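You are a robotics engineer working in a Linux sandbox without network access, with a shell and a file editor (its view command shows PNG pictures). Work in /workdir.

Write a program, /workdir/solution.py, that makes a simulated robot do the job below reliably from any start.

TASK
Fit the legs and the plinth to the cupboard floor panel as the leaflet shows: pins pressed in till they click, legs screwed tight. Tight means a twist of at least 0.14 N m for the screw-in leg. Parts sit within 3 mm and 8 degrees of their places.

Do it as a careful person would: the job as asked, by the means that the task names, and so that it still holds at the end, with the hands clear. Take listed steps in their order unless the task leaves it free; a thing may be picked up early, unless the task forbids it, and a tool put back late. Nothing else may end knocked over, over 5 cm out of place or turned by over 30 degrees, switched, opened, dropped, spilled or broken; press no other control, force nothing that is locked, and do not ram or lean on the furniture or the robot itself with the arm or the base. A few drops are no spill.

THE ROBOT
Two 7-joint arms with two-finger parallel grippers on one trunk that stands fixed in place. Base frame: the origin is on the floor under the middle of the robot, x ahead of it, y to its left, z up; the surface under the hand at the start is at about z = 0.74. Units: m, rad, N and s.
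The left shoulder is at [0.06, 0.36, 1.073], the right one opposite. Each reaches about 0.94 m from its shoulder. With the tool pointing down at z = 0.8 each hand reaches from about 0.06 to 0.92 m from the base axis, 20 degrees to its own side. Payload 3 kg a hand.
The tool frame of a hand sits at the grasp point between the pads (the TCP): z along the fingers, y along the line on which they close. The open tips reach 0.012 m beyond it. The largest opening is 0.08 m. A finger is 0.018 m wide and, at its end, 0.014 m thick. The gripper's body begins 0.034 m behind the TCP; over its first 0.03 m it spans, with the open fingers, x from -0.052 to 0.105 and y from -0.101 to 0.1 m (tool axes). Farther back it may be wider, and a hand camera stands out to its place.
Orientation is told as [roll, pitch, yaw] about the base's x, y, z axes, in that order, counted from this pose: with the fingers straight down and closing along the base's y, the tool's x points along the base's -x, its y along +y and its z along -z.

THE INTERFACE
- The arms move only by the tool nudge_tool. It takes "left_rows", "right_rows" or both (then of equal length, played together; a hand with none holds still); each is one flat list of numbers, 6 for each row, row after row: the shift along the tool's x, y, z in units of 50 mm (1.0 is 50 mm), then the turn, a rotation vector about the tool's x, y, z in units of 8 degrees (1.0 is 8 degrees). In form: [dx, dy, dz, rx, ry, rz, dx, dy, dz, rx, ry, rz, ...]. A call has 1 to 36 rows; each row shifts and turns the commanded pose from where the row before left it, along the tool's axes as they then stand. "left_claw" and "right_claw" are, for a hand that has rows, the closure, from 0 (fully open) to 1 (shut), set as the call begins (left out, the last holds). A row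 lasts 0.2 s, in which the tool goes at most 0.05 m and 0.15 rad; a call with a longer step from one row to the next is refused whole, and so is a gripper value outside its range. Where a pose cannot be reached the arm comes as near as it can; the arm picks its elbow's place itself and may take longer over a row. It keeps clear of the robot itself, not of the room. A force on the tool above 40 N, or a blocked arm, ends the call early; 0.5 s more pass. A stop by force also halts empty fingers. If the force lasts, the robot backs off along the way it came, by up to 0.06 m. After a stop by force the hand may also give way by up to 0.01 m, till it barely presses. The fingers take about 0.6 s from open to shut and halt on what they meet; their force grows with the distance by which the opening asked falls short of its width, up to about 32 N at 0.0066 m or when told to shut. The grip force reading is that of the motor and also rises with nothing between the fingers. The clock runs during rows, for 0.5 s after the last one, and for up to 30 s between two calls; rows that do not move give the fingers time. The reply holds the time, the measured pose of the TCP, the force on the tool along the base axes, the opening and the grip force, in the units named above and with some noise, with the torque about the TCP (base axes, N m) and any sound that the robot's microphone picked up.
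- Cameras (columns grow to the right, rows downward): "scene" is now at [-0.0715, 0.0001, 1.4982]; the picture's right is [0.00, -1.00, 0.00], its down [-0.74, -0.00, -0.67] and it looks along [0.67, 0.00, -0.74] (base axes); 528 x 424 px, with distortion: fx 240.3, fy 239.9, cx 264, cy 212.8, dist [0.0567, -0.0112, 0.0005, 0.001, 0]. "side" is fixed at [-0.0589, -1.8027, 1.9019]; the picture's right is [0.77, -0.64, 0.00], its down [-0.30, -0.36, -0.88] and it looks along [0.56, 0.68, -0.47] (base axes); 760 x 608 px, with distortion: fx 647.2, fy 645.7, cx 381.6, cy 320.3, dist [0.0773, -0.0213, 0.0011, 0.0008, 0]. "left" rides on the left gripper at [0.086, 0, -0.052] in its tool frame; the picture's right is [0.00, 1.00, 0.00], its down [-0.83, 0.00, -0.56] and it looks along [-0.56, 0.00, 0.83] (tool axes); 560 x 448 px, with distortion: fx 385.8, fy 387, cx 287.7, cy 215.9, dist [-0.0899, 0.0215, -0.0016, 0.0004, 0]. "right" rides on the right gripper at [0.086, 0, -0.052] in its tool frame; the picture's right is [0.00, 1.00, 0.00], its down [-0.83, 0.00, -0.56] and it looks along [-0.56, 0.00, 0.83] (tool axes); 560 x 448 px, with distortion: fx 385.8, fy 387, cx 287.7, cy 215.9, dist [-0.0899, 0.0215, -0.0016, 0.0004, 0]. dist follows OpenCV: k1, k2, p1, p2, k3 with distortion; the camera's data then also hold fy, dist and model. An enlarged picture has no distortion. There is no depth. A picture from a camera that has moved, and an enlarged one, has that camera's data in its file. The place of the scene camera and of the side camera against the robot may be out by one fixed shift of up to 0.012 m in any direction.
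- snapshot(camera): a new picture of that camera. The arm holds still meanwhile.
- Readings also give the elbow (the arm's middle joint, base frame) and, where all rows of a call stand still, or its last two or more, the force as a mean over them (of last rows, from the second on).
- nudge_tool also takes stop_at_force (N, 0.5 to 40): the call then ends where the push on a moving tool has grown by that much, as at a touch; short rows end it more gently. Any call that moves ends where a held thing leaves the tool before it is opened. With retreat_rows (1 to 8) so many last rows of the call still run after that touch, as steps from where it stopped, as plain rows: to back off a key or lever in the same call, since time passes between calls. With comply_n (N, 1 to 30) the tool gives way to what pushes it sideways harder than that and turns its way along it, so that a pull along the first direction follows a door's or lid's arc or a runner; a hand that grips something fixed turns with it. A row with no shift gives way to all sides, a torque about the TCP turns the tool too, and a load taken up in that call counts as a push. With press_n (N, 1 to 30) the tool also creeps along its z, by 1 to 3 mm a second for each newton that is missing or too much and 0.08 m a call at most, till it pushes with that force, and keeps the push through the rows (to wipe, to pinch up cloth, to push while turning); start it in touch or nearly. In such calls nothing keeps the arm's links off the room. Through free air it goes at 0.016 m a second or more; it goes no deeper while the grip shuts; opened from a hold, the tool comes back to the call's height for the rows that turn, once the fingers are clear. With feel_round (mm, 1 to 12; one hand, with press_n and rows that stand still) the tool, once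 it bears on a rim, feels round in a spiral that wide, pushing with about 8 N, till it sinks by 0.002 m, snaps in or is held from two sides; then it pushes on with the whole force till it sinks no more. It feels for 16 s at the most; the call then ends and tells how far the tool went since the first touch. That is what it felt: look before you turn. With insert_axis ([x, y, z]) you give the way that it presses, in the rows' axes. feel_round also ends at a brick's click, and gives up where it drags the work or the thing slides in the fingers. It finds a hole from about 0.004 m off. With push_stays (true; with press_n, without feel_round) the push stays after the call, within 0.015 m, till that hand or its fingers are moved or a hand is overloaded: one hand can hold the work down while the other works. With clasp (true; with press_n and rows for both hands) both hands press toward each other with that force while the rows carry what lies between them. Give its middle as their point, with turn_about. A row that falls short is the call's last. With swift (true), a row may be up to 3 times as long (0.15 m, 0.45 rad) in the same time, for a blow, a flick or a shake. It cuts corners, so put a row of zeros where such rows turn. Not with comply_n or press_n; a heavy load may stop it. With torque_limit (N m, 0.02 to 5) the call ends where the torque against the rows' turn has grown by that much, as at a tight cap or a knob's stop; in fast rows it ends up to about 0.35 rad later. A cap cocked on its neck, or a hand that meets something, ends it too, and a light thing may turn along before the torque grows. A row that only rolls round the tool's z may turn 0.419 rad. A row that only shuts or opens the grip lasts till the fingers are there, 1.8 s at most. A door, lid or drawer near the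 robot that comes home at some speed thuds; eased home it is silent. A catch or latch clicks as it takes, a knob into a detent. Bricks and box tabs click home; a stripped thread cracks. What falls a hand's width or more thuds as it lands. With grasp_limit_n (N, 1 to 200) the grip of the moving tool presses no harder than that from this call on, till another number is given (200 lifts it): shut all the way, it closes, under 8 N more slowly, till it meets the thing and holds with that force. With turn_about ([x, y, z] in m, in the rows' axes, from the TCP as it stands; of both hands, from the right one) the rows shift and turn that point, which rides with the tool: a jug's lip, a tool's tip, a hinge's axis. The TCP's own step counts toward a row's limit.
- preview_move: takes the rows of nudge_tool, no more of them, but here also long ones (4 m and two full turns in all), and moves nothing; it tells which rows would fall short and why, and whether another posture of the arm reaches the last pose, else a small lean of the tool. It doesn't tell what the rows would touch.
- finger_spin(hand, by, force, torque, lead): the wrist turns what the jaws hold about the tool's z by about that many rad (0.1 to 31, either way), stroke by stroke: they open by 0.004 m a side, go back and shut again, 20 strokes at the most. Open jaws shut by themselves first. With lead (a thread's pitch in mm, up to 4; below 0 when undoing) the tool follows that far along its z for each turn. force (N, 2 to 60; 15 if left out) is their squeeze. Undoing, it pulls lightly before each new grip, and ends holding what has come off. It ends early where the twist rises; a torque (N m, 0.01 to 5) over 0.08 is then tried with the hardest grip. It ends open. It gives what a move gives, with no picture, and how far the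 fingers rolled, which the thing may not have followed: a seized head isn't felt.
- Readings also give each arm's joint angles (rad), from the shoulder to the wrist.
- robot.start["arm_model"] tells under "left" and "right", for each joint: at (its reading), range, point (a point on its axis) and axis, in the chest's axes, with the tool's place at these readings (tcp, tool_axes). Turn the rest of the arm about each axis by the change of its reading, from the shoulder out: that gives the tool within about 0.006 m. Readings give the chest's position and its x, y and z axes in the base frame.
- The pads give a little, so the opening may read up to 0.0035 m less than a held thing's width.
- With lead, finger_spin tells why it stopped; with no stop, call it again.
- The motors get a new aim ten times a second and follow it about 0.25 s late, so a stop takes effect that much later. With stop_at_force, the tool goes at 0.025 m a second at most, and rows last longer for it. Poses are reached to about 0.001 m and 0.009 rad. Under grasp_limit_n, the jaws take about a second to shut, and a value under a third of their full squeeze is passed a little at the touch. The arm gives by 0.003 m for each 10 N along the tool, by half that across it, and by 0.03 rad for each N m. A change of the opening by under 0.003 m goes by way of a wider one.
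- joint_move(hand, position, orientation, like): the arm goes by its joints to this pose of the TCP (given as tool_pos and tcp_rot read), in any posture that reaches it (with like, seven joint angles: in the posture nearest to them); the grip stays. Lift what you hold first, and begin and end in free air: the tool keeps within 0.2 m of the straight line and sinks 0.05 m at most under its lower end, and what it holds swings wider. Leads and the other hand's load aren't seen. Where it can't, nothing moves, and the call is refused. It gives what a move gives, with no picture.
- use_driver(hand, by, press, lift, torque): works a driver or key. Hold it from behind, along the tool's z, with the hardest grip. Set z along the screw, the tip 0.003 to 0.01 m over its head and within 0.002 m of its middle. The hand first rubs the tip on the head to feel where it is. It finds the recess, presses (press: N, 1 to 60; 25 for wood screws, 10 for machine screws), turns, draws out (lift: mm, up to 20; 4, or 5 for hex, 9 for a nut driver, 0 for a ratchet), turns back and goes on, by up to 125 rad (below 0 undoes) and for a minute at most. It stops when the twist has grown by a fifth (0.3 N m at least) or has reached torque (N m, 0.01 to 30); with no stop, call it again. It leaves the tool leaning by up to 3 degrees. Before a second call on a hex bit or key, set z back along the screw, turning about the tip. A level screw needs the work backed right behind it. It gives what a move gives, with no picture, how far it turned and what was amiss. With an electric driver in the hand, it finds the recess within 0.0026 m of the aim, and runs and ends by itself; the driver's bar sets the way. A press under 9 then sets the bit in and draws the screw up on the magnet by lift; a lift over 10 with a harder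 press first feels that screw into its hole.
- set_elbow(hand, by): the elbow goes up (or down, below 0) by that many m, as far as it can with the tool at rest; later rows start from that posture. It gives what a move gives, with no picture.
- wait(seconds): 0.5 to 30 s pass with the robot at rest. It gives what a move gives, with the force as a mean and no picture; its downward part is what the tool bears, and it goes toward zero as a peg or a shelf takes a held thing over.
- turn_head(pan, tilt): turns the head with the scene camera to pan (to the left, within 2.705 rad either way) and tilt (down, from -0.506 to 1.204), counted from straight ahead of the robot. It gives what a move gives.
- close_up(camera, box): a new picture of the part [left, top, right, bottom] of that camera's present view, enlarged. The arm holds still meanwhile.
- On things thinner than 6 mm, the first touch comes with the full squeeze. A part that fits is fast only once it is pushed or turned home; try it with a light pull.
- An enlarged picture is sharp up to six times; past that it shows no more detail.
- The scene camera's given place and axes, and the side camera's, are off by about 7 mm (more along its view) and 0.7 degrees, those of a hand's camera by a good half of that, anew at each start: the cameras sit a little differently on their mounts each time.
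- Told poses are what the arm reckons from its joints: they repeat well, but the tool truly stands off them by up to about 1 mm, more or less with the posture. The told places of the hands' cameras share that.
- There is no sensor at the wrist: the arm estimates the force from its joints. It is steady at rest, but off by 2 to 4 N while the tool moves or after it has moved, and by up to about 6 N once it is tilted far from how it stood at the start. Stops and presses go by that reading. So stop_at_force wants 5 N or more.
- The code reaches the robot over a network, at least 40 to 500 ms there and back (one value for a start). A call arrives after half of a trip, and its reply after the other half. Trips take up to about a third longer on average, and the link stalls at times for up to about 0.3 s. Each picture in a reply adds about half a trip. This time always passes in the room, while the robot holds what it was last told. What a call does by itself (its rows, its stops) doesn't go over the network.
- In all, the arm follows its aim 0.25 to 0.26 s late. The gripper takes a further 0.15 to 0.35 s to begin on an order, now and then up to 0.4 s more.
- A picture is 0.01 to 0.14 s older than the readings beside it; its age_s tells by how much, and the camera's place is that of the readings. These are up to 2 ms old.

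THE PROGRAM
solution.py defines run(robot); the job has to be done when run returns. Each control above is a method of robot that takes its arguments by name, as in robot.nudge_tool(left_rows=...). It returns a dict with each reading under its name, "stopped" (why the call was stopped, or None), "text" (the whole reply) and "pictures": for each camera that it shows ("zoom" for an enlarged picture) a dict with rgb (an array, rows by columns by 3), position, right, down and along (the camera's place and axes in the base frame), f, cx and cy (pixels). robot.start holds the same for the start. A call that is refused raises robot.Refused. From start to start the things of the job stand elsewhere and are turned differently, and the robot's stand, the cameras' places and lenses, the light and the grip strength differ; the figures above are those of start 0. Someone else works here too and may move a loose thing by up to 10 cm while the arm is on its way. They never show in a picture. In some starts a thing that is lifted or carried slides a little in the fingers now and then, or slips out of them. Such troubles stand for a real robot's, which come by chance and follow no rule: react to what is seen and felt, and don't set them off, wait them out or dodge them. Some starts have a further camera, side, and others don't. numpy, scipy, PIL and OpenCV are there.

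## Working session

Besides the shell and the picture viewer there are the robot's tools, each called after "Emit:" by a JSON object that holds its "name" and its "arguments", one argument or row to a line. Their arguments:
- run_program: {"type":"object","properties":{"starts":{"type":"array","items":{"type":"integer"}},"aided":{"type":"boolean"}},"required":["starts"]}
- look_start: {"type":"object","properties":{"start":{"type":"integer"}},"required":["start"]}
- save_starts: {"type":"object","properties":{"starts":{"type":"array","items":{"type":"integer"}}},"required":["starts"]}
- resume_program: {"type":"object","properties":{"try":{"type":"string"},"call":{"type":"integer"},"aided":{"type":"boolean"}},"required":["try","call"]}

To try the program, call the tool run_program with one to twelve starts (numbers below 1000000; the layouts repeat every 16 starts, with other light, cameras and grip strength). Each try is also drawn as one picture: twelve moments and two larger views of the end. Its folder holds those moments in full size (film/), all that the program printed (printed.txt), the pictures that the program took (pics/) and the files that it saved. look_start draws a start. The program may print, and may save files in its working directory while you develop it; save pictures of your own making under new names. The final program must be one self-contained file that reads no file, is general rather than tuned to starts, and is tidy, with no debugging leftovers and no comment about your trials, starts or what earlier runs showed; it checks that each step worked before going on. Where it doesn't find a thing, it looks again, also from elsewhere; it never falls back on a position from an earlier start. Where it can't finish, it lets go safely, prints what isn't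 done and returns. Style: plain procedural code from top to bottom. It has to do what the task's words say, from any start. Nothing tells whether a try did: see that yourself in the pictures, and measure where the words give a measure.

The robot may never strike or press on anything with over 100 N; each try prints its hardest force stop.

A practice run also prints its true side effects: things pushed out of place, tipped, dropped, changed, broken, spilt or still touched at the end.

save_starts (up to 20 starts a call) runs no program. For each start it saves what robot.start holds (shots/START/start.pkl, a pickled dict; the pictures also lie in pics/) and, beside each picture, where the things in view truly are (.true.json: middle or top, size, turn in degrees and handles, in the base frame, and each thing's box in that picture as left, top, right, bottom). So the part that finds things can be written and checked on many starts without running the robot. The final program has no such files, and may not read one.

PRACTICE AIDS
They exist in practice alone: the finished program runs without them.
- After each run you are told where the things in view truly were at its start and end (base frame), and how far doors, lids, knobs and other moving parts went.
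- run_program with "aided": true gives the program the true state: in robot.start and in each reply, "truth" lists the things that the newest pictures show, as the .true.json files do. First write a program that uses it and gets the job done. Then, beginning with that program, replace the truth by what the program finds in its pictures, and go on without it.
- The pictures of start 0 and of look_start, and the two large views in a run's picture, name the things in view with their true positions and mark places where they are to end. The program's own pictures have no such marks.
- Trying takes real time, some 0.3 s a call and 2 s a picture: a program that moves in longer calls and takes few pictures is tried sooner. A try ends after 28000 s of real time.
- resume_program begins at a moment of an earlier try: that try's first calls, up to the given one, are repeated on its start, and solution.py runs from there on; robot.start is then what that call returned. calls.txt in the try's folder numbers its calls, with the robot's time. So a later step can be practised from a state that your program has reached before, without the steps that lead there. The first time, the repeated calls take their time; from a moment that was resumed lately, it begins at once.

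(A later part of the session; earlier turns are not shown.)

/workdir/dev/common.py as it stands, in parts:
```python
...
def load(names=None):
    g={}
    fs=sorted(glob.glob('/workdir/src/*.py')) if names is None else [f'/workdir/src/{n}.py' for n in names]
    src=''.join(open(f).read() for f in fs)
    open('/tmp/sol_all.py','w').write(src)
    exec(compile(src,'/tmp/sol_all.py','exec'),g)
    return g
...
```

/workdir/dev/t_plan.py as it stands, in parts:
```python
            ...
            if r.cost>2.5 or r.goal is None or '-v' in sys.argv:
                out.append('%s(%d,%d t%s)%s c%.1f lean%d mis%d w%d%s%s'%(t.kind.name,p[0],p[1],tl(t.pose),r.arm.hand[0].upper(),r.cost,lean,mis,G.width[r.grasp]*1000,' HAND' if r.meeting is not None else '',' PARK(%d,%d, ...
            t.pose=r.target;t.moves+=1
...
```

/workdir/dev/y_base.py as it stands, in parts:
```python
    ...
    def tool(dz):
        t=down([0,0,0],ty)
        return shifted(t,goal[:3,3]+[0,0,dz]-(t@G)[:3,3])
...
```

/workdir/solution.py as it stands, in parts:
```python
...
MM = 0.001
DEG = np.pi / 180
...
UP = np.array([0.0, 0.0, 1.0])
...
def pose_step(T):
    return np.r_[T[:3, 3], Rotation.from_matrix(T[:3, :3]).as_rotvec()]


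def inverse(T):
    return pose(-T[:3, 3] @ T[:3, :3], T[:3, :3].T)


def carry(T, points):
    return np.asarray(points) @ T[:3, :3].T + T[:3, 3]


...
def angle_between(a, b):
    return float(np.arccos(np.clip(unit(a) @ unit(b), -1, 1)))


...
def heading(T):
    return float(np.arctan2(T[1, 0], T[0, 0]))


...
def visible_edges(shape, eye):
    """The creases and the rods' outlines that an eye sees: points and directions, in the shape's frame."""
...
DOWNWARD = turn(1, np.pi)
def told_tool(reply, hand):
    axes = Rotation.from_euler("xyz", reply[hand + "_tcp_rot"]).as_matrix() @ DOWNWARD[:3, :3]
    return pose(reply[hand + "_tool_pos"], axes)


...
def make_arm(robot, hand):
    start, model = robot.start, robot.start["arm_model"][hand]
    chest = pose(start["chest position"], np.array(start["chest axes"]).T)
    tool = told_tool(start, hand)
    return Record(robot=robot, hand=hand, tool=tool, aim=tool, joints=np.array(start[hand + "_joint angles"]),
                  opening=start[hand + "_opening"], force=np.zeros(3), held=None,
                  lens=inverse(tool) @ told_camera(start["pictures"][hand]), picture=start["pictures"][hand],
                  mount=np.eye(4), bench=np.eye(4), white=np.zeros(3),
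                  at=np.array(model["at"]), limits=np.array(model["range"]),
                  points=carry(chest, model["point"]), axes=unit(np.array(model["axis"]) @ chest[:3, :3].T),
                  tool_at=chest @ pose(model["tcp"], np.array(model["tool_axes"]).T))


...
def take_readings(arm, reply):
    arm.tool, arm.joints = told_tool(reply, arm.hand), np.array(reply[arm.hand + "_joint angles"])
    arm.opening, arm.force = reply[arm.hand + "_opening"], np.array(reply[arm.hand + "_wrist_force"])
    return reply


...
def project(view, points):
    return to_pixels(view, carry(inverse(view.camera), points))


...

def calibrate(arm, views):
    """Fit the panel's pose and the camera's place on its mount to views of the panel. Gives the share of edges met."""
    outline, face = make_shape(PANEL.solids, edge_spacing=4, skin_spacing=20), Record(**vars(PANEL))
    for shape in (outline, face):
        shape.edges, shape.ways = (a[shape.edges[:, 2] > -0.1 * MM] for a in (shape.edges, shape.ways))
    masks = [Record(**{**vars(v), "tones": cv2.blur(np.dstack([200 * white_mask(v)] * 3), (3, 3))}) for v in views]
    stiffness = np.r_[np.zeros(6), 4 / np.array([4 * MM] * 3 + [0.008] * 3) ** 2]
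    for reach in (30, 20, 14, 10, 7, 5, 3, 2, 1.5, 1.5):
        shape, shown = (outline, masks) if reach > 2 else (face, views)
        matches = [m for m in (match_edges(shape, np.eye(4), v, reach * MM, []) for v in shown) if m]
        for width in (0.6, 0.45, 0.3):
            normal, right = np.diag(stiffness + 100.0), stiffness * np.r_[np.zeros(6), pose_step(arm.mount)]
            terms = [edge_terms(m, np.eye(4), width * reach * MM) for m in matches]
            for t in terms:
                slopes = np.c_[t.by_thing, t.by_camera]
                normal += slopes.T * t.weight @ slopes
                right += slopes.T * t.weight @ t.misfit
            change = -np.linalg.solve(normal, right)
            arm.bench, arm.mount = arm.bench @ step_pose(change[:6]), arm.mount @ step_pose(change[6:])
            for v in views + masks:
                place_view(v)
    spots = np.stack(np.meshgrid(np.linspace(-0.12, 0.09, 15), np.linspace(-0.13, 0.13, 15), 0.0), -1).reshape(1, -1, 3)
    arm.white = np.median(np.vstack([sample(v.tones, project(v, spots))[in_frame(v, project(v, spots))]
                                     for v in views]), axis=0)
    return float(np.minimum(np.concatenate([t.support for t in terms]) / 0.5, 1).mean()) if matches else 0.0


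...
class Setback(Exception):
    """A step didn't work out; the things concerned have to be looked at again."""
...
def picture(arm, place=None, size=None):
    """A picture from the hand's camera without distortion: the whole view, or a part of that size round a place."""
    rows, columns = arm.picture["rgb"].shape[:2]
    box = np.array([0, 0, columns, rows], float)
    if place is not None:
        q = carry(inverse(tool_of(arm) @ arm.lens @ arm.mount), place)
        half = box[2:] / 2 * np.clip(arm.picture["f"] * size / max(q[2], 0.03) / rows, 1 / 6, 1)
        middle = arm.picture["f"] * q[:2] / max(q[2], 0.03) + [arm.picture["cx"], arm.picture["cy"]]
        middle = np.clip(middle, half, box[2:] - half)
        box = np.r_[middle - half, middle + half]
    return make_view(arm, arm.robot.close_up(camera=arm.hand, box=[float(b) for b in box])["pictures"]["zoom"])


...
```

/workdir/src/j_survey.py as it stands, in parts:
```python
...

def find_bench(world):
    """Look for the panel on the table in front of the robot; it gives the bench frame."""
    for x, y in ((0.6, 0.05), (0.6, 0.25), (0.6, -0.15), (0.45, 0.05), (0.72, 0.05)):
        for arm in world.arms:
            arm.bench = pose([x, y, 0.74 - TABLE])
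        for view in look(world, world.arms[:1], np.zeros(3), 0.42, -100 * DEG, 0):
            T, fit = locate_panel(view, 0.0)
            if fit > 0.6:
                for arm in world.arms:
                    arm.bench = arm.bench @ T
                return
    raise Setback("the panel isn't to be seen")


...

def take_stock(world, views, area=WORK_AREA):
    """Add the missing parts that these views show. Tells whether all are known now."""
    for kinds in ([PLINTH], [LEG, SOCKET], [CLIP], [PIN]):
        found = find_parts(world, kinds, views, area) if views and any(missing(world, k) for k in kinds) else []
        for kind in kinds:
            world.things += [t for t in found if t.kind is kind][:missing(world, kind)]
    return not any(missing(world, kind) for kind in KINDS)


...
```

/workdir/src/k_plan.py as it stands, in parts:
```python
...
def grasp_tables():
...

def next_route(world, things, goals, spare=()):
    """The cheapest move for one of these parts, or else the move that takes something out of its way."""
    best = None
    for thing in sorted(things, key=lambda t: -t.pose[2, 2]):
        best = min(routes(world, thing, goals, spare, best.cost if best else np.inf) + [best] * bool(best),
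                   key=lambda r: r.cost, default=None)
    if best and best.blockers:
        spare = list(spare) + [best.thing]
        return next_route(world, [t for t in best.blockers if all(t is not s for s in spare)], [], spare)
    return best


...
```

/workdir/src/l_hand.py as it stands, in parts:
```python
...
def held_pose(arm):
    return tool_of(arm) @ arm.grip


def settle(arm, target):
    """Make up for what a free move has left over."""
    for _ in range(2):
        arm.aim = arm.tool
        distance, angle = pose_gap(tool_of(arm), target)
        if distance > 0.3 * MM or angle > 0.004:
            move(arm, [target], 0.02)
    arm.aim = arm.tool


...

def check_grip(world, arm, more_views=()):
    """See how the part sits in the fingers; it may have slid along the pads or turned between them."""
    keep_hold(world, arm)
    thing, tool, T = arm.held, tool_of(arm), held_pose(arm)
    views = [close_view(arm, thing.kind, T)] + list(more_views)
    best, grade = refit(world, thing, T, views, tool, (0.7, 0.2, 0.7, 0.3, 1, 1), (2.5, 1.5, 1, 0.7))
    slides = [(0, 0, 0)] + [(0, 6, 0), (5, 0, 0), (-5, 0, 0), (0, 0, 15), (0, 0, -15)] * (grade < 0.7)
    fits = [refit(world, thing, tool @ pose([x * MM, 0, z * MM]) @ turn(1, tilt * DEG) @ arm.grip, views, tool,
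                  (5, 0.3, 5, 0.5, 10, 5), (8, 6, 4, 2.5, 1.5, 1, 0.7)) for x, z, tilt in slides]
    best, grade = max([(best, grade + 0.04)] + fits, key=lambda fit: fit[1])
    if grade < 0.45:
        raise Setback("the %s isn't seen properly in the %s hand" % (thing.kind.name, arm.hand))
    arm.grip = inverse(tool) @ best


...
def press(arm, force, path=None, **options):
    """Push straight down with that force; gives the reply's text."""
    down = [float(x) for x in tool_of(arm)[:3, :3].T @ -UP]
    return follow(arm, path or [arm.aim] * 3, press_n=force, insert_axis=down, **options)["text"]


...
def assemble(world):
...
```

```bash
cd /workdir; cat > dev/trace.py <<'E'


# ================================================================ development tracing
import pickle, time, os, io, traceback
np.set_printoptions(precision=1, suppress=True, linewidth=220)
OUT = open('log.txt', 'w'); STATE = Record(calls=0, world=None, robot=None, t0=time.time(), pics=0, step=0, last=None)
os.makedirs('dbg', exist_ok=True)
def say(*a): print(*a, file=OUT, flush=True)
def P(T): return '(%.1f,%.1f,%.1f t%.1f y%.1f)' % (*(T[:3, 3] * 1000), angle_between(abs(T[2, 2]) * UP + T[:3, 2] * [1, 1, 0], UP) / DEG, heading(T) / DEG)
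def D(A, B): return str(pose_step(inverse(A) @ B) / np.repeat([MM, DEG], 3))
class Proxy:
    def __init__(s, robot): s.r = robot; s.start = robot.start; s.Refused = robot.Refused
    def __getattr__(s, name):
        def call(**kw):
            r = getattr(s.r, name)(**kw); STATE.calls += 1; STATE.last = r
            if name == 'close_up': return r
            hand = kw.get('hand') or ('left' if 'left_rows' in kw else 'right')
            odd = [l[:200] for l in r['text'].split('\n') if l and not l.startswith(('left_', 'right_', 'chest', 'head ', 'time', 'truth'))]
            opts = {k.replace(hand + '_', ''): (len(v) // 6 if 'rows' in k else round(v, 2) if isinstance(v, float) else v) for k, v in kw.items() if k not in ('hand', 'insert_axis')}
            w = STATE.world; arm = w and w.arms[hand == 'right']
            where = P(inverse(arm.bench) @ told_tool(r, hand)) if arm else ''
            say('    #%d %.0fs' % (STATE.calls, r['time']), hand[0], name[:6], ' '.join('%s=%s' % kv for kv in opts.items()), where, 'F', np.array(r[hand + '_wrist_force']), 'o%.1f' % (r[hand + '_opening'] * 1000), ' | '.join(odd))
            return r
        return call
class Pk(pickle.Pickler):
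    def persistent_id(s, o):
        if isinstance(o, Proxy): return 'robot'
        if isinstance(o, Record) and any(o is k for k in KINDS): return o.name
        if isinstance(o, dict) and STATE.world and o is STATE.world.grasps: return 'grasps'
class Uk(pickle.Unpickler):
    def persistent_load(s, n): return STATE.robot if n == 'robot' else grasp_tables() if n == 'grasps' else {k.name: k for k in KINDS}[n]
def draw(v, items, name):
    im = (255 * (v.rgb[..., ::-1] / 255.) ** (1 / 1.4)).astype(np.uint8)
    for n, (shape, T) in enumerate(items):
        p, w = visible_edges(shape, (inverse(T) @ v.camera)[:3, 3])
        for u in project(v, carry(T, p)):
            if 0 <= u[0] < im.shape[1] - 2 and 0 <= u[1] < im.shape[0] - 2: im[int(u[1] + .5):int(u[1] + 2.5), int(u[0] + .5):int(u[0] + 2.5)] = [(0, 255, 255), (255, 0, 255)][n]
    cv2.imwrite('dbg/%s.jpg' % name, im)
def wrap(name, before=None, after=None):
    f = globals()[name]
    def g(*a, **k):
        if before: before(*a, **k)
        r = f(*a, **k)
        if after: after(r, *a, **k)
        return r
    globals()[name] = g
def a_refit(r, world, thing, T, views, frame, spreads, *x):
    say('  refit', thing.kind.name, 'grade %.2f' % r[1], P(r[0]), 'moved', pose_step(inverse(frame) @ r[0] @ inverse(T) @ frame) / np.repeat([MM, DEG], 3))
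    for i, v in list(enumerate(views))[-2:]:
        if not hasattr(v, 'tag'): v.tag = '%03d_%s%d' % (STATE.calls, thing.kind.name, i)
        if r[1] > getattr(v, 'best', -9) or thing is not v.arm.held: v.best = r[1]; draw(v, [(thing.kind, r[0])], v.tag)
    if r[1] < 0.6:
        with open('dbg/%03d_refit.pkl' % STATE.calls, 'wb') as f: Pk(f).dump((world, thing, T, [Record(**{**vars(v), 'tones': None}) for v in views], frame, spreads))
wrap('refit', None, a_refit)
def a_route(r, world, things, goals, spare=()):
    if len(spare): return
    if r is None: return say('ROUTE none', [(t.kind.name, P(t.pose)) for t in things])
    G = world.grasps[r.thing.kind.name]
    say('ROUTE', r.thing.kind.name, P(r.thing.pose), r.arm.hand, 'c%.1f' % r.cost, 'tool', P(r.start @ G.approach[r.grasp]), 'mis%d w%d' % (angle_between(-G.tool[r.grasp][:3, 2], UP) / DEG, G.width[r.grasp] * 1000), 'HAND' * (r.meeting is not None), 'PARK' * (r.goal is None), '->', P(r.target), 'real %.0f cpu %.0f' % (time.time() - STATE.t0, time.process_time()))
wrap('next_route', None, a_route)
def b_adv(world, kind, goals):
    with open('dbg/state%03d.pkl' % STATE.calls, 'wb') as f: Pk(f).dump(world)
    say('STATE', STATE.calls)
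wrap('advance', b_adv)
wrap('find_bench', lambda w: setattr(STATE, 'world', w))
wrap('calibrate', None, lambda r, arm, v: say('CAL', arm.hand, round(r, 2), pose_step(arm.mount) * 1000, P(arm.bench)))
wrap('take_stock', None, lambda r, w, *a: say('STOCK', r, ' '.join('%s%s%.2f' % (t.kind.name[:2], P(t.pose), t.grade) for t in w.things if not t.fitted and not hasattr(t, 'told') and not setattr(t, 'told', 1))))
wrap('forget', lambda w, t, *a: say('FORGET', t.kind.name, P(t.pose)))
wrap('check_grip', None, lambda r, w, arm, *a: say('  grip', pose_step(arm.grip @ DOWNWARD)[:3] * 1000, 'axis', arm.grip[:3, 2] * 100))
wrap('insert', None, lambda r, w, arm, T: say('INSERT', r))
wrap('press', None, lambda r, arm, *a, **k: say('  held at', P(held_pose(arm))))
wrap('seated', None, lambda r, kind, T, goal: say('SEATED', r, kind.name, D(goal, T)))
_init = Setback.__init__
Setback.__init__ = lambda s, *a: (say('SETBACK', *a), Exception.__init__(s, *a))[1]
_run = run
def run(robot):
    STATE.robot = Proxy(robot)
    try:
        if 'arm_model' in robot.start and robot.start['time'] < 0.5: _run(STATE.robot)
        else:
            path = open('/workdir/dev/resume.txt').read().strip()
            STATE.world = world = Uk(open(path, 'rb')).load(); STATE.calls = int(path[-7:-4])
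            assemble(world)
    except Exception:
        say('CRASH', traceback.format_exc()); print('CRASH')
    say('END real %.0f cpu %.0f calls %d' % (time.time() - STATE.t0, time.process_time(), STATE.calls))
E
cat > build.sh <<'E'
#!/bin/sh
cd /workdir; if [ "$1" = final ]; then cat src/*.py > solution.py; else cat src/*.py dev/trace.py > solution.py; fi; python -m pyflakes solution.py 2>/dev/null; python -c "import ast;ast.parse(open('solution.py').read())"; wc -l solution.py
E
chmod +x build.sh; ./build.sh; python -c "import pyflakes"
```

```text
1808 solution.py
Traceback (most recent call last):
  File "<string>", line 1, in <module>
    import pyflakes
ModuleNotFoundError: No module named 'pyflakes'
```

Emit:
{"name": "run_program", "arguments": {
  "starts": [18,24]
}}

```text
start 18: the program ran to its end; ended at 180 s after 65 calls; force stops 0; side effects: unit socket4 is still touched; picture: runs/013_start18/film.png
truly, at the start (base frame, m): leg socket middle [0.475, 0.336, 0.767], turned -86.0 degrees; leg socket middle [0.437, 0.131, 0.767], turned -76.0 degrees; leg socket middle [0.583, 0.334, 0.767], turned -93.0 degrees; leg socket middle [0.582, 0.249, 0.767], turned -84.0 degrees; grey ring clip middle [0.767, 0.367, 0.747], turned 165.0 degrees; grey ring clip middle [0.766, 0.27, 0.747], turned -73.0 degrees; short oak plinth middle [0.747, 0.03, 0.789], turned -90.0 degrees; orange locking pin middle [0.77, -0.276, 0.754], turned 70.0 degrees; orange locking pin middle [0.702, 0.031, 0.754], turned -176.0 degrees; screw-in leg middle [0.46, -0.188, 0.789], turned -90.0 degrees; screw-in leg middle [0.46, -0.275, 0.789], turned -90.0 degrees; screw-in leg middle [0.442, -0.053, 0.784], turned 83.0 degrees; screw-in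 leg middle [0.634, -0.299, 0.784], turned 167.0 degrees; peg carton middle [0.54, -0.4, 0.753], turned -95.0 degrees; repair wax middle [0.46, -0.4, 0.751], turned -82.0 degrees; oil bottle middle [0.62, -0.403, 0.753], turned -86.0 degrees
truly, at the end (base frame, m): leg socket middle [0.475, 0.336, 0.767], turned -86.0 degrees; leg socket middle [0.437, 0.131, 0.767], turned -76.0 degrees; leg socket middle [0.583, 0.334, 0.767], turned -93.0 degrees; leg socket middle [0.582, 0.249, 0.83], turned -84.0 degrees; grey ring clip middle [0.767, 0.367, 0.747], turned 165.0 degrees; grey ring clip middle [0.766, 0.27, 0.747], turned -73.0 degrees; short oak plinth middle [0.747, 0.03, 0.789], turned -90.0 degrees; orange locking pin middle [0.413, -0.124, 0.754], turned 171.0 degrees; orange locking pin middle [0.77, -0.276, 0.754], turned 70.0 degrees; orange locking pin middle [0.396, -0.377, 0.754], turned 61.0 degrees; orange locking pin middle [0.702, 0.031, 0.754], turned -176.0 degrees; screw-in leg middle [0.46, -0.188, 0.789], turned -90.0 degrees; screw-in leg middle [0.46, -0.275, 0.789], turned -90.0 degrees; screw-in leg middle [0.442, -0.053, 0.784], turned 83.0 degrees; screw-in leg middle [0.634, -0.299, 0.784], turned 167.0 degrees; repair wax middle [0.46, -0.4, 0.751], turned -82.0 degrees
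truly, parts that move: spares box right front ear turns from 90 (shut) to 0 (open) degrees: -0 at the start, -0 to -0 on the way, -0 at the end
CRASH

start 24: the program ran to its end; ended at 192 s after 66 calls; force stops 0; side effects: unit socket3 is still touched; picture: runs/013_start24/film.png
truly, at the start (base frame, m): leg socket middle [0.376, -0.042, 0.762], turned -10.0 degrees; leg socket middle [0.387, 0.097, 0.768], turned 64.0 degrees; leg socket middle [0.532, 0.235, 0.767], turned -93.0 degrees; leg socket middle [0.622, 0.117, 0.761], turned -77.0 degrees; grey ring clip middle [0.638, 0.235, 0.747], turned 21.0 degrees; grey ring clip middle [0.749, 0.219, 0.747], turned 176.0 degrees; short oak plinth middle [0.697, -0.07, 0.789], turned -90.0 degrees; orange locking pin middle [0.376, -0.154, 0.754], turned -81.0 degrees; orange locking pin middle [0.726, -0.29, 0.754], turned -32.0 degrees; orange locking pin middle [0.58, -0.23, 0.754], turned 170.0 degrees; orange locking pin middle [0.696, -0.438, 0.754], turned -65.0 degrees; screw-in leg middle [0.41, -0.288, 0.789], turned -90.0 degrees; screw-in leg middle [0.41, -0.375, 0.789], turned -90.0 degrees; screw-in leg middle [0.5, -0.288, 0.789], turned -90.0 degrees; screw-in leg middle [0.5, -0.375, 0.789], turned -90.0 degrees; peg carton middle [0.49, -0.5, 0.753], turned -95.0 degrees
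truly, at the end (base frame, m): leg socket middle [0.376, -0.042, 0.762], turned -10.0 degrees; leg socket middle [0.387, 0.097, 0.768], turned 64.0 degrees; leg socket middle [0.532, 0.235, 0.83], turned -93.0 degrees; leg socket middle [0.622, 0.117, 0.761], turned -77.0 degrees; grey ring clip middle [0.638, 0.235, 0.747], turned 21.0 degrees; grey ring clip middle [0.749, 0.219, 0.747], turned 176.0 degrees; short oak plinth middle [0.697, -0.07, 0.789], turned -90.0 degrees; orange locking pin middle [0.376, -0.154, 0.754], turned -81.0 degrees; orange locking pin middle [0.726, -0.29, 0.754], turned -32.0 degrees; orange locking pin middle [0.58, -0.23, 0.754], turned 170.0 degrees; orange locking pin middle [0.696, -0.438, 0.754], turned -65.0 degrees; screw-in leg middle [0.41, -0.288, 0.789], turned -90.0 degrees; screw-in leg middle [0.41, -0.375, 0.789], turned -90.0 degrees; screw-in leg middle [0.5, -0.288, 0.789], turned -90.0 degrees; screw-in leg middle [0.5, -0.375, 0.789], turned -90.0 degrees; repair wax middle [0.41, -0.5, 0.751], turned -82.0 degrees
CRASH
```

```bash
cd /workdir; sed -n '/^CAL/,$p' runs/013_start18/log.txt | cut -c1-260
```

```text
CAL left 0.92 [ 5.5  0.2  9.  -7.2  3.5  0.6] (591.6,30.1,758.9 t0.0 y0.0)
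CAL right 0.93 [-0.9  0.2  9.2  0.2  3.1 -1.9] (590.8,30.4,758.1 t0.0 y-0.0)
STOCK True pl(154.8,0.2,-18.1 t0.2 y0.0)0.83 le(-131.4,-217.9,7.4 t0.5 y-26.1)0.78 le(42.6,-329.6,3.1 t0.3 y-39.0)0.76 le(-131.2,-304.8,7.4 t0.6 y-5.1)0.75 le(-149.2,-82.6,3.3 t0.6 y35.8)0.67 so(-18.4,304.6,-1.3 t0.6 y-2.7)0.83 so(-18.5,217.7,-1.6 t0.3 y6.1)0.
STATE 52
ROUTE socket (-18.5,217.7,-1.6 t0.3 y6.1) left c0.0 tool (-18.5,217.7,26.4 t0.0 y-23.9) mis0 w38   -> (61.5,105.0,0.0 t0.0 y180.0) real 125 cpu 55
    #53 161s r nudge_ rows=29 (-240.6,-451.2,291.3 t0.1 y179.6) F [ 0.8  0.2 -2. ] o80.0 right joints allow a turn about the tool's z of: [3.142, -4.363]
    #54 168s l nudge_ rows=29 claw=0.44 (-20.2,215.3,140.9 t0.1 y-24.3) F [1.7 0.2 0.4] o44.9 left joints allow a turn about the tool's z of: [0.349, -6.109]
  refit socket grade 0.76 (-18.3,217.8,-1.1 t0.2 y6.0) moved [ 0.1  0.1  0.5 -0.1 -0.2 -0.1]
    #56 170s l nudge_ rows=4 (-17.7,217.4,71.8 t0.5 y-23.8) F [ 0.6 -0.6  1.3] o44.9 left joints allow a turn about the tool's z of: [1.047, -6.109]
  refit socket grade 0.81 (-18.2,217.5,-0.9 t0.3 y6.0) moved [ 0.  -0.3  0.3 -0.  -0.1 -0.1]
    #58 171s l nudge_ rows=1 (-19.2,218.0,72.0 t0.4 y-24.3) F [ 0.4 -1.   1.4] o44.9 left joints allow a turn about the tool's z of: [1.047, -6.109]
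    #59 172s l nudge_ rows=1 (-17.9,218.0,71.9 t0.1 y-23.8) F [-0.4 -0.8  1. ] o44.9 left joints allow a turn about the tool's z of: [1.047, -6.109]
    #60 174s l nudge_ rows=4 stop_at_force=9 (-18.9,217.3,35.7 t0.3 y-23.8) F [0.5 0.5 2.8] o44.9 left joints allow a turn about the tool's z of: [1.047, -6.109]
    #61 175s l nudge_ rows=2 stop_at_force=9 (-18.4,218.3,26.5 t0.6 y-24.3) F [ 0.3 -1.1  2.2] o44.9 left joints allow a turn about the tool's z of: [1.047, -6.109]
    #62 177s l nudge_ rows=1 claw=1.0 (-18.4,218.5,26.7 t0.6 y-24.3) F [ 0.2 -1.   1.6] o37.4 left joints allow a turn about the tool's z of: [1.047, -6.109]
    #63 179s l nudge_ rows=4 stop_at_force=16 (-18.3,218.5,59.0 t0.6 y-24.3) F [ 0.8 -1.4  0.6] o37.4 left joints allow a turn about the tool's z of: [1.047, -6.109]
    #64 180s l nudge_ rows=2 (-18.9,218.6,88.4 t0.6 y-24.3) F [-0.3  0.6 -0.3] o37.4 left joints allow a turn about the tool's z of: [1.047, -6.109]
  refit socket grade 0.81 (-18.6,218.0,60.7 t0.9 y6.2) moved [-0.2  0.4  0.2 -0.   0.6 -0.3]
CRASH Traceback (most recent call last):
  File "solution.py", line 1801, in run
    if 'arm_model' in robot.start and robot.start['time'] < 0.5: _run(STATE.robot)
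                                                                 ~~~~^^^^^^^^^^^^^
  File "solution.py", line 1722, in run
    assemble(set_up(robot))
    ~~~~~~~~^^^^^^^^^^^^^^^
  File "solution.py", line 1705, in assemble
    if not advance(world, *due[0]):
           ~~~~~~~^^^^^^^^^^^^^^^^
  File "solution.py", line 1765, in g
    r = f(*a, **k)
  File "solution.py", line 1672, in advance
    pick_up(world, route)
    ~~~~~~~^^^^^^^^^^^^^^
  File "solution.py", line 1500, in pick_up
    check_grip(world, arm)
    ~~~~~~~~~~^^^^^^^^^^^^
  File "solution.py", line 1765, in g
    r = f(*a, **k)
  File "solution.py", line 1442, in check_grip
    slides = [(0, 0, 0)] + [(0, 6, 0), (5, 0, 0), (-5, 0, 0), (0, 0, 15), (0, 0, -15)] * (grade < 0.7)
                           ~~~~~~~~~~~~~~~~~~~~~~~~~~~~~~~~~~~~~~~~~~~~~~~~~~~~~~~~~~~~^~~~~~~~~~~~~~~
TypeError: can't multiply sequence by non-int of type 'numpy.bool'

END real 153 cpu 55 calls 65
```

```bash
cd /workdir; cat > dev/ed.py <<'E'
def sub(f,a,b,n=1):
    f='/workdir/'+f;s=open(f).read();assert a in s,(f,a);assert n!=1 or s.count(a)==1,('many',f,a);open(f,'w').write(s.replace(a,b))
E
cd dev; python - <<'E'
from ed import sub
sub('src/l_hand.py','''    slides = [(0, 0, 0)] + [(0, 6, 0), (5, 0, 0), (-5, 0, 0), (0, 0, 15), (0, 0, -15)] * (grade < 0.7)
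''','''    slides = [(0, 0, 0), (0, 6, 0), (5, 0, 0), (-5, 0, 0), (0, 0, 15), (0, 0, -15)][:1 if grade > 0.7 else 6]
''')
sub('src/l_hand.py','distance > 0.3 * MM or angle > 0.004','distance > 0.7 * MM or angle > 0.008')
sub('dev/trace.py',"'truth'))]","'truth', 'left joints', 'right joints'))]")
E
cd ..; ./build.sh; echo /workdir/runs/013_start18/dbg/state052.pkl > dev/resume.txt
```

```text
1808 solution.py
```

Emit:
{"name": "resume_program", "arguments": {
  "try": "013_start18",
  "call": 52
}}

```text
start 18: the program ran to its end; ended at 1593 s after 765 calls; force stops 0; side effects: unit plinth is still touched; picture: runs/014_start18/film.png
truly, at the start (base frame, m): leg socket middle [0.475, 0.336, 0.767], turned -86.0 degrees; leg socket middle [0.437, 0.131, 0.767], turned -76.0 degrees; leg socket middle [0.583, 0.334, 0.767], turned -93.0 degrees; leg socket middle [0.582, 0.249, 0.767], turned -84.0 degrees; grey ring clip middle [0.767, 0.367, 0.747], turned 165.0 degrees; grey ring clip middle [0.766, 0.27, 0.747], turned -73.0 degrees; short oak plinth middle [0.747, 0.03, 0.789], turned -90.0 degrees; orange locking pin middle [0.77, -0.276, 0.754], turned 70.0 degrees; orange locking pin middle [0.702, 0.031, 0.754], turned -176.0 degrees; screw-in leg middle [0.46, -0.188, 0.789], turned -90.0 degrees; screw-in leg middle [0.46, -0.275, 0.789], turned -90.0 degrees; screw-in leg middle [0.442, -0.053, 0.784], turned 83.0 degrees; screw-in leg middle [0.634, -0.299, 0.784], turned 167.0 degrees; peg carton middle [0.54, -0.4, 0.753], turned -95.0 degrees; repair wax middle [0.46, -0.4, 0.751], turned -82.0 degrees; oil bottle middle [0.62, -0.403, 0.753], turned -86.0 degrees
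truly, at the end (base frame, m): leg socket middle [0.643, -0.075, 0.769], turned 90.0 degrees; leg socket middle [0.538, -0.071, 0.769], turned -64.0 degrees; leg socket middle [0.54, 0.135, 0.769], turned -89.0 degrees; leg socket middle [0.643, 0.135, 0.769], turned 91.0 degrees; grey ring clip middle [0.767, 0.367, 0.747], turned 165.0 degrees; grey ring clip middle [0.766, 0.27, 0.747], turned -73.0 degrees; short oak plinth middle [0.352, 0.43, 1.007], turned 0.0 degrees; orange locking pin middle [0.616, -0.075, 0.761], turned 8.0 degrees; orange locking pin middle [0.567, -0.075, 0.761], turned 83.0 degrees; orange locking pin middle [0.702, 0.031, 0.754], turned -176.0 degrees; screw-in leg middle [0.46, -0.188, 0.789], turned -90.0 degrees; screw-in leg middle [0.46, -0.275, 0.789], turned -90.0 degrees; screw-in leg middle [0.442, -0.053, 0.784], turned 83.0 degrees; screw-in leg middle [0.634, -0.299, 0.784], turned 167.0 degrees; repair wax middle [0.46, -0.4, 0.751], turned -82.0 degrees; peg carton middle [0.54, -0.4, 0.753], turned -95.0 degrees
truly, parts that move: spares box right front ear turns from 90 (shut) to 0 (open) degrees: -0 at the start, -0 to -0 on the way, -0 at the end
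ight hand doesn't reach its aim
Setback: the right hand doesn't reach its aim
Setback: the right hand doesn't reach its aim
Setback: the right hand doesn't reach its aim
Setback: the right hand doesn't reach its aim
Setback: the right hand doesn't reach its aim
Setback: the right hand doesn't reach its aim
Setback: the right hand doesn't reach its aim
Setback: the right hand doesn't reach its aim
Setback: the right hand doesn't reach its aim
Setback: the right hand doesn't reach its aim
Setback: the right hand doesn't reach its aim
Setback: the right hand doesn't reach its aim
Setback: the right hand doesn't reach its aim
Setback: the right hand doesn't reach its aim
Setback: the right hand doesn't reach its aim
Setback: the right hand doesn't reach its aim
Setback: the right hand doesn't reach its aim
Setback: the right hand doesn't reach its aim
Setback: the right hand doesn't reach its aim
Setback: the right hand doesn't reach its aim
Setback: the right hand doesn't reach its aim
Setback: the right hand doesn't reach its aim
Setback: the right hand doesn't reach its aim
Setback: the right hand doesn't reach its aim
Setback: the right hand doesn't reach its aim
Setback: the right hand doesn't reach its aim
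Setback: the right hand doesn't reach its aim
Setback: the right hand doesn't reach its aim
Setback: the right hand doesn't reach its aim
Setback: the right hand doesn't reach its aim
Setback: the right hand doesn't reach its aim
Setback: the right hand doesn't reach its aim
Setback: the right hand doesn't reach its aim
Setback: the right hand doesn't reach its aim
Setback: the right hand doesn't reach its aim
Setback: the right hand doesn't reach its aim
Setback: the right hand doesn't reach its aim
Setback: the right hand doesn't reach its aim
Setback: the right hand doesn't reach its aim
Setback: the right hand doesn't reach its aim
Setback: the right hand doesn't reach its aim
Setback: the right hand doesn't reach its aim
Setback: the right hand doesn't reach its aim
Setback: the right hand doesn't reach its aim
Setback: the right hand doesn't reach its aim
Setback: the right hand doesn't reach its aim
Setback: the right hand doesn't reach its aim
Setback: the right hand doesn't reach its aim
Setback: the right hand doesn't reach its aim
Setback: the right hand doesn't reach its aim
Setback: the right hand doesn't reach its aim
Setback: the right hand doesn't reach its aim
Not done: 1 x pin
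Not done: 2 x clip
Not done: 4 x leg
Not done: 1 x plinth
```

```bash
cd /workdir; grep -v '^    #\|refit\|  grip\|^STATE' runs/014_start18/log.txt | cut -c1-220 | head -50; sed -n '/^    #65/,/^ROUTE/p' runs/014_start18/log.txt | cut -c1-220|head -40
```

```text
ROUTE socket (-18.5,217.7,-1.6 t0.3 y6.1) left c0.0 tool (-18.5,217.7,26.4 t0.0 y-23.9) mis0 w38   -> (61.5,105.0,0.0 t0.0 y180.0) real 72 cpu 13
  held at (61.6,104.1,0.6 t0.2 y-179.8)
INSERT True
SEATED True socket [-0.   0.8  1.  -0.2 -0.3  0. ]
ROUTE socket (-18.4,304.6,-1.3 t0.6 y-2.7) left c0.0 tool (-18.4,304.6,26.7 t0.0 y47.3) mis0 w38   -> (-61.5,105.0,0.0 t0.0 y0.0) real 109 cpu 16
  held at (-60.3,104.4,0.8 t0.2 y0.3)
INSERT True
SEATED True socket [ 0.6 -0.6  1.2  0.2 -0.   0.8]
ROUTE socket (-126.3,304.6,-1.5 t0.8 y4.3) left c0.6 tool (-126.3,304.6,26.5 t0.0 y34.3) mis0 w38   -> (61.5,-105.0,0.0 t0.0 y180.0) real 135 cpu 18
  held at (62.3,-105.7,1.0 t0.4 y-180.0)
INSERT True
SEATED True socket [ 0.5  0.8  1.1  0.1 -0.3  0.2]
ROUTE socket (-157.3,99.0,-4.7 t26.7 y16.2) left c0.9 tool (-169.8,98.2,20.3 t26.7 y16.2) mis0 w38   -> (-61.5,-105.0,0.0 t0.0 y0.0) real 167 cpu 19
  held at (-60.9,-105.4,0.2 t0.2 y-0.0)
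INSERT True
SEATED True socket [ 0.9 -1.2  1.5  0.  -0.1  0.3]
ROUTE pin (178.2,-306.0,-1.7 t1.3 y-8.8) right c1.6 tool (178.2,-306.0,14.3 t0.0 y160.0) mis0 w13   -> (24.5,-105.0,4.3 t0.0 y20.0) real 204 cpu 23
SETBACK the pin isn't seen properly in the right hand
ROUTE pin (139.8,-301.1,-1.8 t0.2 y90.0) right c1.6 tool (139.8,-301.1,14.2 t0.0 y160.0) mis0 w13   -> (24.5,-105.0,4.3 t0.0 y20.0) real 238 cpu 28
SETBACK the pin isn't seen properly in the right hand
ROUTE pin (140.9,-298.8,-1.8 t0.1 y-180.0) right c1.6 tool (140.9,-298.8,14.2 t0.0 y160.0) mis0 w13   -> (24.5,-105.0,4.3 t0.0 y20.0) real 266 cpu 32
  held at (25.4,-104.6,8.4 t0.3 y19.8)
  held at (24.3,-104.9,4.3 t0.4 y19.8)
  held at (25.8,-104.4,0.5 t0.5 y19.6)
INSERT True
SEATED True pin [ 0.2  0.3  0.8  0.   0.  20.1]
ROUTE pin (-195.3,-407.1,-1.5 t1.4 y-0.8) right c2.4 tool (-195.3,-407.1,14.5 t0.0 y-170.0) mis0 w13   -> (-24.5,-105.0,4.3 t0.0 y10.0) real 310 cpu 35
  held at (-29.3,-103.2,18.3 t0.1 y9.5)
  held at (-22.7,-99.3,12.4 t0.5 y10.0)
  held at (-23.2,-104.2,7.8 t0.7 y9.5)
INSERT False
  held at (-23.2,-103.6,17.6 t0.3 y10.0)
  held at (-20.9,-100.3,15.3 t0.2 y10.0)
  held at (-17.5,-103.5,8.3 t0.3 y10.1)
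INSERT False
  held at (-15.5,-106.7,15.6 t0.6 y8.9)
  held at (-16.4,-106.7,15.2 t0.8 y8.0)
  held at (-17.2,-108.1,15.3 t0.8 y8.5)
INSERT False
SETBACK a pin doesn't go into its place
ROUTE pin (-62.9,-260.5,24.4 t0.3 y180.0) right c1.6 tool (-62.9,-260.5,40.4 t0.0 y-0.0) mis0 w13   -> (-24.5,-105.0,4.3 t0.0 y-160.0) real 496 cpu 39
  held at (-22.6,-103.8,8.2 t0.9 y-160.2)
  held at (-21.0,-103.5,3.6 t0.8 y-159.1)
  held at (-20.6,-103.0,0.8 t0.9 y-159.1)
INSERT True
SEATED True pin [   1.1    0.6    0.3   -0.1    0.  -159.9]
ROUTE pin (-178.9,-153.9,-1.5 t1.8 y-23.7) right c7.3 tool (-183.6,-153.9,9.2 t60.0 y0.0) mis59 w13  PARK -> (-20.0,-240.0,24.0 t0.0 y-120.0) real 545 cpu 42
ROUTE pin (-21.1,-239.7,23.8 t0.2 y-119.0) right c2.2 tool (-21.1,-239.7,39.8 t0.0 y-30.0) mis0 w13   -> (24.5,105.0,4.3 t0.0 y-150.0) real 571 cpu 44
  held at (26.0,104.6,6.3 t0.3 y-150.7)
  held at (26.0,105.1,4.2 t0.4 y-150.5)
    #650 1281s r wait seconds=0.5 (-197.9,57.8,226.6 t10.5 y161.3) F [ 0.5 -0.8 -2. ] o79.6 
    #651 1284s r nudge_ rows=13 (-240.2,-451.2,290.1 t0.4 y-179.5) F [ 1.9 -0.8 -2.7] o79.6 
    #652 1286s l nudge_ rows=3 (-84.1,287.3,102.9 t0.3 y29.8) F [ 0.5 -2.  -3.4] o16.0 
    #653 1290s r nudge_ rows=19 claw=0.0 (-193.5,56.0,215.5 t10.3 y161.5) F [ 1.1 -1.5 -1.5] o79.6 right hand out of reach, approached as far as the arm can: row 14 (row 14: the arm would meet the other arm; short by 0.0
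    #654 1291s r nudge_ rows=7 claw=0.0 (-193.8,56.4,215.7 t10.3 y161.5) F [ 1.  -1.4 -1.5] o79.6 right hand out of reach, approached as far as the arm can: row 2 (row 2: the arm would meet the other arm; short by 0.043 
    #655 1292s r nudge_ rows=7 claw=0.0 (-193.8,56.4,215.7 t10.3 y161.5) F [ 1.1 -1.6 -1.4] o79.6 right hand out of reach, approached as far as the arm can: row 2 (row 2: the arm would meet the other arm; short by 0.043 
SETBACK the right hand doesn't reach its aim
    #656 1293s r wait seconds=0.5 (-193.8,56.4,215.7 t10.3 y161.5) F [ 1.4 -1.5 -1.5] o79.6 
    #657 1294s r nudge_ rows=3 (-195.2,56.9,223.6 t10.3 y161.5) F [ 1.5 -2.4 -1.7] o79.6 right hand out of reach, approached as far as the arm can: row 1 (row 1: the arm would meet the other arm; short by 0.007 m and 0.0
    #658 1295s r wait seconds=0.5 (-195.1,57.0,223.6 t10.3 y161.5) F [ 1.9 -2.2 -1.9] o79.6 
    #659 1298s r nudge_ rows=13 (-243.0,-450.2,292.4 t0.4 y179.8) F [ 0.6 -0.5 -2.8] o79.6 
    #660 1300s l nudge_ rows=3 (-84.6,287.8,102.9 t0.3 y30.3) F [ 1.5 -1.  -3.3] o16.0 
    #661 1304s r nudge_ rows=19 claw=0.0 (-196.7,56.2,213.9 t10.7 y161.4) F [ 2.1 -2.4 -1.6] o79.6 right hand out of reach, approached as far as the arm can: row 14 (row 14: the arm would meet the other arm; short by 0.0
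    #662 1304s r nudge_ rows=7 claw=0.0 (-196.9,56.3,214.0 t10.6 y161.4) F [ 1.3 -1.8 -1.7] o79.6 right hand out of reach, approached as far as the arm can: row 2 (row 2: the arm would meet the other arm; short by 0.043 
    #663 1306s r nudge_ rows=7 claw=0.0 (-196.9,56.3,214.0 t10.6 y161.4) F [ 1.3 -1.8 -1.4] o79.6 right hand out of reach, approached as far as the arm can: row 2 (row 2: the arm would meet the other arm; short by 0.043 
SETBACK the right hand doesn't reach its aim
    #664 1307s r wait seconds=0.5 (-196.9,56.3,214.0 t10.6 y161.4) F [ 1.6 -1.6 -1.6] o79.6 
    #665 1308s r nudge_ rows=3 (-198.3,56.2,221.8 t10.7 y161.4) F [ 0.2  0.2 -2. ] o79.6 right hand out of reach, approached as far as the arm can: row 1 (row 1: the arm would meet the other arm; short by 0.008 m and 0.0
    #666 1309s r wait seconds=0.5 (-198.3,56.3,221.7 t10.6 y161.4) F [ 0.8  0.1 -1.7] o79.6 
    #667 1312s r nudge_ rows=13 (-241.4,-448.9,292.3 t0.1 y179.9) F [ 2.2 -0.4 -1.3] o79.6 
    #668 1314s l nudge_ rows=3 (-84.6,287.9,103.3 t0.6 y30.3) F [ 0.2 -1.7 -3.5] o16.0 
    #669 1317s r nudge_ rows=19 claw=0.0 (-197.9,56.0,216.7 t10.4 y161.3) F [ 2.  -1.6 -0.7] o79.6 right hand out of reach, approached as far as the arm can: row 14 (row 14: the arm would meet the other arm; short by 0.0
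    #670 1318s r nudge_ rows=7 claw=0.0 (-198.1,56.2,216.8 t10.4 y161.3) F [ 1.2 -1.6 -0.9] o79.6 right hand out of reach, approached as far as the arm can: row 2 (row 2: the arm would meet the other arm; short by 0.043 
    #671 1320s r nudge_ rows=7 claw=0.0 (-198.1,56.2,216.8 t10.4 y161.3) F [ 1.  -1.9 -1.2] o79.6 right hand out of reach, approached as far as the arm can: row 2 (row 2: the arm would meet the other arm; short by 0.043 
SETBACK the right hand doesn't reach its aim
    #672 1321s r wait seconds=0.5 (-198.1,56.2,216.8 t10.4 y161.3) F [ 0.7 -1.8 -1.3] o79.6 
    #673 1322s r nudge_ rows=3 (-205.7,59.7,261.2 t10.4 y161.3) F [ 0.6 -1.6 -2.4] o79.6 
    #674 1323s r wait seconds=0.5 (-205.7,59.6,261.2 t10.4 y161.3) F [ 1.3 -1.4 -2.7] o79.6 
    #675 1327s r nudge_ rows=13 (-238.3,-450.3,292.0 t0.1 y-179.9) F [ 0.9 -0.4 -1.6] o79.6 
    #676 1329s l nudge_ rows=3 (-84.4,287.8,103.5 t0.3 y29.9) F [ 1.4 -0.6 -4.8] o16.0 
    #677 1333s r nudge_ rows=19 claw=0.0 (-197.5,54.8,218.7 t10.7 y161.5) F [-0.4 -0.8  0.3] o79.6 right hand out of reach, approached as far as the arm can: row 14 (row 14: the arm would meet the other arm; short by 0.0
    #678 1334s r nudge_ rows=7 claw=0.0 (-197.9,56.0,218.3 t10.7 y161.5) F [ 0.1 -0.5 -0.6] o79.6 right hand out of reach, approached as far as the arm can: row 2 (row 2: the arm would meet the other arm; short by 0.042 
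    #679 1335s r nudge_ rows=7 claw=0.0 (-197.8,55.9,218.3 t10.7 y161.5) F [ 0.7 -0.1 -1.1] o79.6 right hand out of reach, approached as far as the arm can: row 2 (row 2: the arm would meet the other arm; short by 0.043 
SETBACK the right hand doesn't reach its aim
    #680 1336s r wait seconds=0.5 (-197.8,55.9,218.3 t10.7 y161.5) F [ 0.8  0.  -1.3] o79.6 
    #681 1338s r nudge_ rows=3 (-205.5,58.8,262.2 t10.7 y161.6) F [ 0.7 -0.9 -1.7] o79.6 
    #682 1339s r wait seconds=0.5 (-205.3,58.8,262.3 t10.7 y161.5) F [ 1.  -1.  -1.8] o79.6 
    #683 1343s r nudge_ rows=13 (-239.4,-449.5,292.1 t0.0 y-180.0) F [ 2.1 -2.6 -0.4] o79.6 
    #684 1344s l nudge_ rows=3 (-84.7,287.6,102.3 t0.3 y30.4) F [ 2.2 -1.  -4.4] o16.0 
    #685 1348s r nudge_ rows=19 claw=0.0 (-197.9,55.8,218.3 t10.2 y161.5) F [ 0.9 -1.9 -0.5] o79.6 right hand out of reach, approached as far as the arm can: row 14 (row 14: the arm would meet the other arm; short by 0.0
```

```bash
cd /workdir; cat > dev/lg.sh <<'E'
#!/bin/sh
# lg.sh run from to : log lines between two call numbers
awk -v a=$2 -v b=$3 '/^    #/{n=substr($1,2)+0} /^STATE/{n=$2+1} n>=a&&n<=b' /workdir/runs/$1/log.txt | sed -e 's/nudge_ //; s/stop_at_force/saf/; s/stopped in row \([0-9]*\) ([a-z]* hand): the force on the tool changed.*/STOP row \1/; s/^    #/#/; s/  */ /g' | cut -c1-${4:-200}
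E
chmod +x dev/lg.sh; grep -n 'STATE' runs/014_start18/log.txt | tr '\n' ' '; dev/lg.sh 014_start18 139 165; ls runs/014_start18/dbg | head -80 | tr '\n' ' '
```

```text
1:STATE 52 38:STATE 76 69:STATE 99 101:STATE 123 131:STATE 145 169:STATE 170 204:STATE 192 244:STATE 217 323:STATE 266 358:STATE 291 383:STATE 310 422:STATE 335 #139 267s l rows=3 press_n=14 (-60.2,-105.4,29.0 t0.5 y-5.3) F [-4.2 6. 14.7] o37.1 
 held at (-60.9,-105.4,0.2 t0.2 y-0.0)
#140 268s l rows=1 (-60.2,-105.3,29.0 t0.7 y-5.3) F [1.1 1.2 0.5] o37.1 
INSERT True
#141 269s l rows=1 claw=0.43 (-60.3,-105.3,28.6 t0.7 y-5.3) F [ 1.7 0.7 -0.3] o45.2 
#142 271s l rows=4 (-60.1,-104.4,73.6 t0.6 y-5.3) F [ 2.2 -0.3 1.9] o45.2 
#144 272s l rows=2 (-59.8,-104.6,133.1 t0.7 y-5.3) F [1.1 0.3 0.3] o45.2 
 refit socket grade 0.73 (-60.6,-106.2,1.5 t0.1 y0.3) moved [ 0.9 -1.1 1.5 0. -0.1 0.3]
SEATED True socket [ 0.9 -1.2 1.5 0. -0.1 0.3]
STATE 145
ROUTE pin (178.2,-306.0,-1.7 t1.3 y-8.8) right c1.6 tool (178.2,-306.0,14.3 t0.0 y160.0) mis0 w13 -> (24.5,-105.0,4.3 t0.0 y20.0) real 204 cpu 23
#146 282s l rows=27 (-240.5,390.8,290.6 t0.2 y179.8) F [ 1. -1.1 -0.1] o45.2 
#147 286s r rows=14 claw=0.74 (177.6,-305.9,129.5 t0.1 y160.0) F [ 0. -0.7 -1.8] o21.1 
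 refit pin grade 0.69 (177.9,-306.3,-1.7 t0.0 y0.0) moved [-0.3 -0.3 0. -0. 0. 0. ]
#149 288s r rows=4 (178.6,-306.1,60.4 t0.1 y160.1) F [-0.2 -1.5 -0.9] o21.1 
 refit pin grade 0.78 (178.2,-305.9,-1.6 t0.3 y0.0) moved [ 0.4 0.4 0.1 -0.2 -0.2 0. ]
#151 289s r rows=1 (178.5,-306.0,58.9 t0.6 y160.0) F [-0.1 -1.2 -1.7] o21.1 
#152 290s r rows=1 (177.7,-305.4,59.7 t0.5 y160.1) F [-0.2 -1.3 -1.4] o21.1 
#153 292s r rows=4 saf=9 (177.8,-305.4,22.1 t0.1 y160.1) F [ 0. -1.2 -1.6] o21.1 
#154 293s r rows=2 saf=9 (178.8,-306.4,14.2 t0.7 y160.0) F [-0.7 -1.6 0. ] o21.1 
#155 294s r rows=1 claw=1.0 (178.8,-306.4,14.2 t0.7 y160.0) F [-1. -1.4 0.1] o12.5 
#156 296s r rows=4 saf=16 (177.9,-306.1,46.4 t0.7 y160.0) F [ 0.7 0.6 -0.8] o12.5 
#157 297s r rows=2 (178.0,-305.8,75.9 t0.7 y160.0) F [-0.7 -1.1 -1.7] o12.5 
 refit pin grade 0.93 (178.7,-305.5,59.9 t1.8 y-0.2) moved [-0.8 0.6 0.2 -0.3 -1.5 0.2]
 refit pin grade 0.93 (179.0,-305.5,59.8 t2.7 y-2.6) moved [-0.8 0.7 0.3 -0.1 -2.5 2.6]
 grip [-0.4 0.7 15.9] axis [ 1.9 -0.4 -100. ]
#159 300s r rows=10 (25.3,-104.7,48.1 t1.1 y179.8) F [-0.8 -1.3 0.5] o12.5 
 refit pin grade 0.00 (25.3,-104.2,31.9 t0.6 y19.6) moved [ 0.2 0.1 0.2 0.1 -0.5 0. ]
 refit pin grade 0.00 (24.9,-104.1,32.2 t1.9 y19.1) moved [ 1. 0.1 -0. 0.3 -1.8 0.5]
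 refit pin grade 0.28 (28.8,-104.3,22.7 t20.6 y21.0) moved [ 4.1 -0. 4.8 -0. -20.6 -0. ]
 refit pin grade 0.00 (24.7,-104.1,32.3 t2.3 y18.1) moved [-3.7 0. -0.3 0.3 -2.2 1.5]
 refit pin grade 0.00 (25.1,-104.1,32.0 t1.5 y20.6) moved [ 5.6 0.1 0.2 0.3 -1.4 -1. ]
 refit pin grade 0.00 (25.1,-104.2,32.0 t1.3 y22.1) moved [ 0.5 0.1 0.1 0. -16.2 -2.5]
 refit pin grade 0.00 (24.7,-104.1,32.3 t2.4 y17.7) moved [ 1.3 0.2 -0.1 0. 12.7 1.9]
SETBACK the pin isn't seen properly in the right hand
#161 301s r wait seconds=0.5 (25.2,-105.0,48.0 t1.1 y179.8) F [-1. -1.1 -0.8] o12.5 
#162 302s r wait seconds=0.5 (25.2,-105.0,48.0 t1.1 y179.8) F [-0.7 -1.2 -1. ] o12.5 
#163 306s r rows=13 (141.5,-299.7,31.3 t1.0 y-110.2) F [ 0. -1.1 -0.8] o12.5 
 refit pin grade 0.85 (140.7,-298.7,14.5 t1.1 y89.6) moved [-0.4 0.5 0.9 -0.1 -0.9 -0. ]
 refit pin grade 0.85 (140.9,-298.2,14.0 t1.5 y89.8) moved [-0.8 0.6 1.3 -0. -1.3 -0.1]
 grip [-1. 1.2 16.8] axis [ 3.5 -0.7 -99.9]
#165 307s r rows=1 (140.2,-300.6,21.8 t2.0 y-109.1) F [ 0.6 -0.8 -1.4] o12.5 
055_socket0.jpg 057_socket1.jpg 065_socket0.jpg 067_socket0.jpg 076_socket0.jpg 076_socket1.jpg 078_socket0.jpg 080_socket1.jpg 088_socket0.jpg 090_socket0.jpg 099_socket0.jpg 099_socket1.jpg 101_socket0.jpg 103_socket1.jpg 111_socket0.jpg 113_socket0.jpg 123_socket0.jpg 123_socket1.jpg 125_socket0.jpg 127_socket1.jpg 133_socket0.jpg 135_socket0.jpg 145_socket0.jpg 145_socket1.jpg 148_pin0.jpg 150_pin1.jpg 158_pin0.jpg 160_pin0.jpg 160_refit.pkl 164_pin0.jpg 170_pin0.jpg 172_pin0.jpg 174_pin1.jpg 180_pin0.jpg 182_pin0.jpg 182_refit.pkl 186_pin0.jpg 192_pin0.jpg 194_pin0.jpg 196_pin1.jpg 204_pin0.jpg 206_pin0.jpg 206_refit.pkl 217_pin0.jpg 217_pin1.jpg 219_pin0.jpg 221_pin1.jpg 228_pin0.jpg 230_pin0.jpg 239_pin0.jpg 248_pin0.jpg 248_refit.pkl 260_pin0.jpg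 266_pin0.jpg 268_pin0.jpg 270_pin1.jpg 277_pin0.jpg 279_pin0.jpg 291_pin0.jpg 291_pin1.jpg 293_pin0.jpg 295_pin1.jpg 302_pin0.jpg 304_pin0.jpg 310_pin0.jpg 312_pin0.jpg 314_pin1.jpg 321_pin0.jpg 323_pin0.jpg 323_refit.pkl 335_pin0.jpg 335_pin1.jpg 338_plinth0.jpg 340_plinth1.jpg 347_plinth0.jpg state052.pkl state076.pkl state099.pkl state123.pkl state145.pkl 
```

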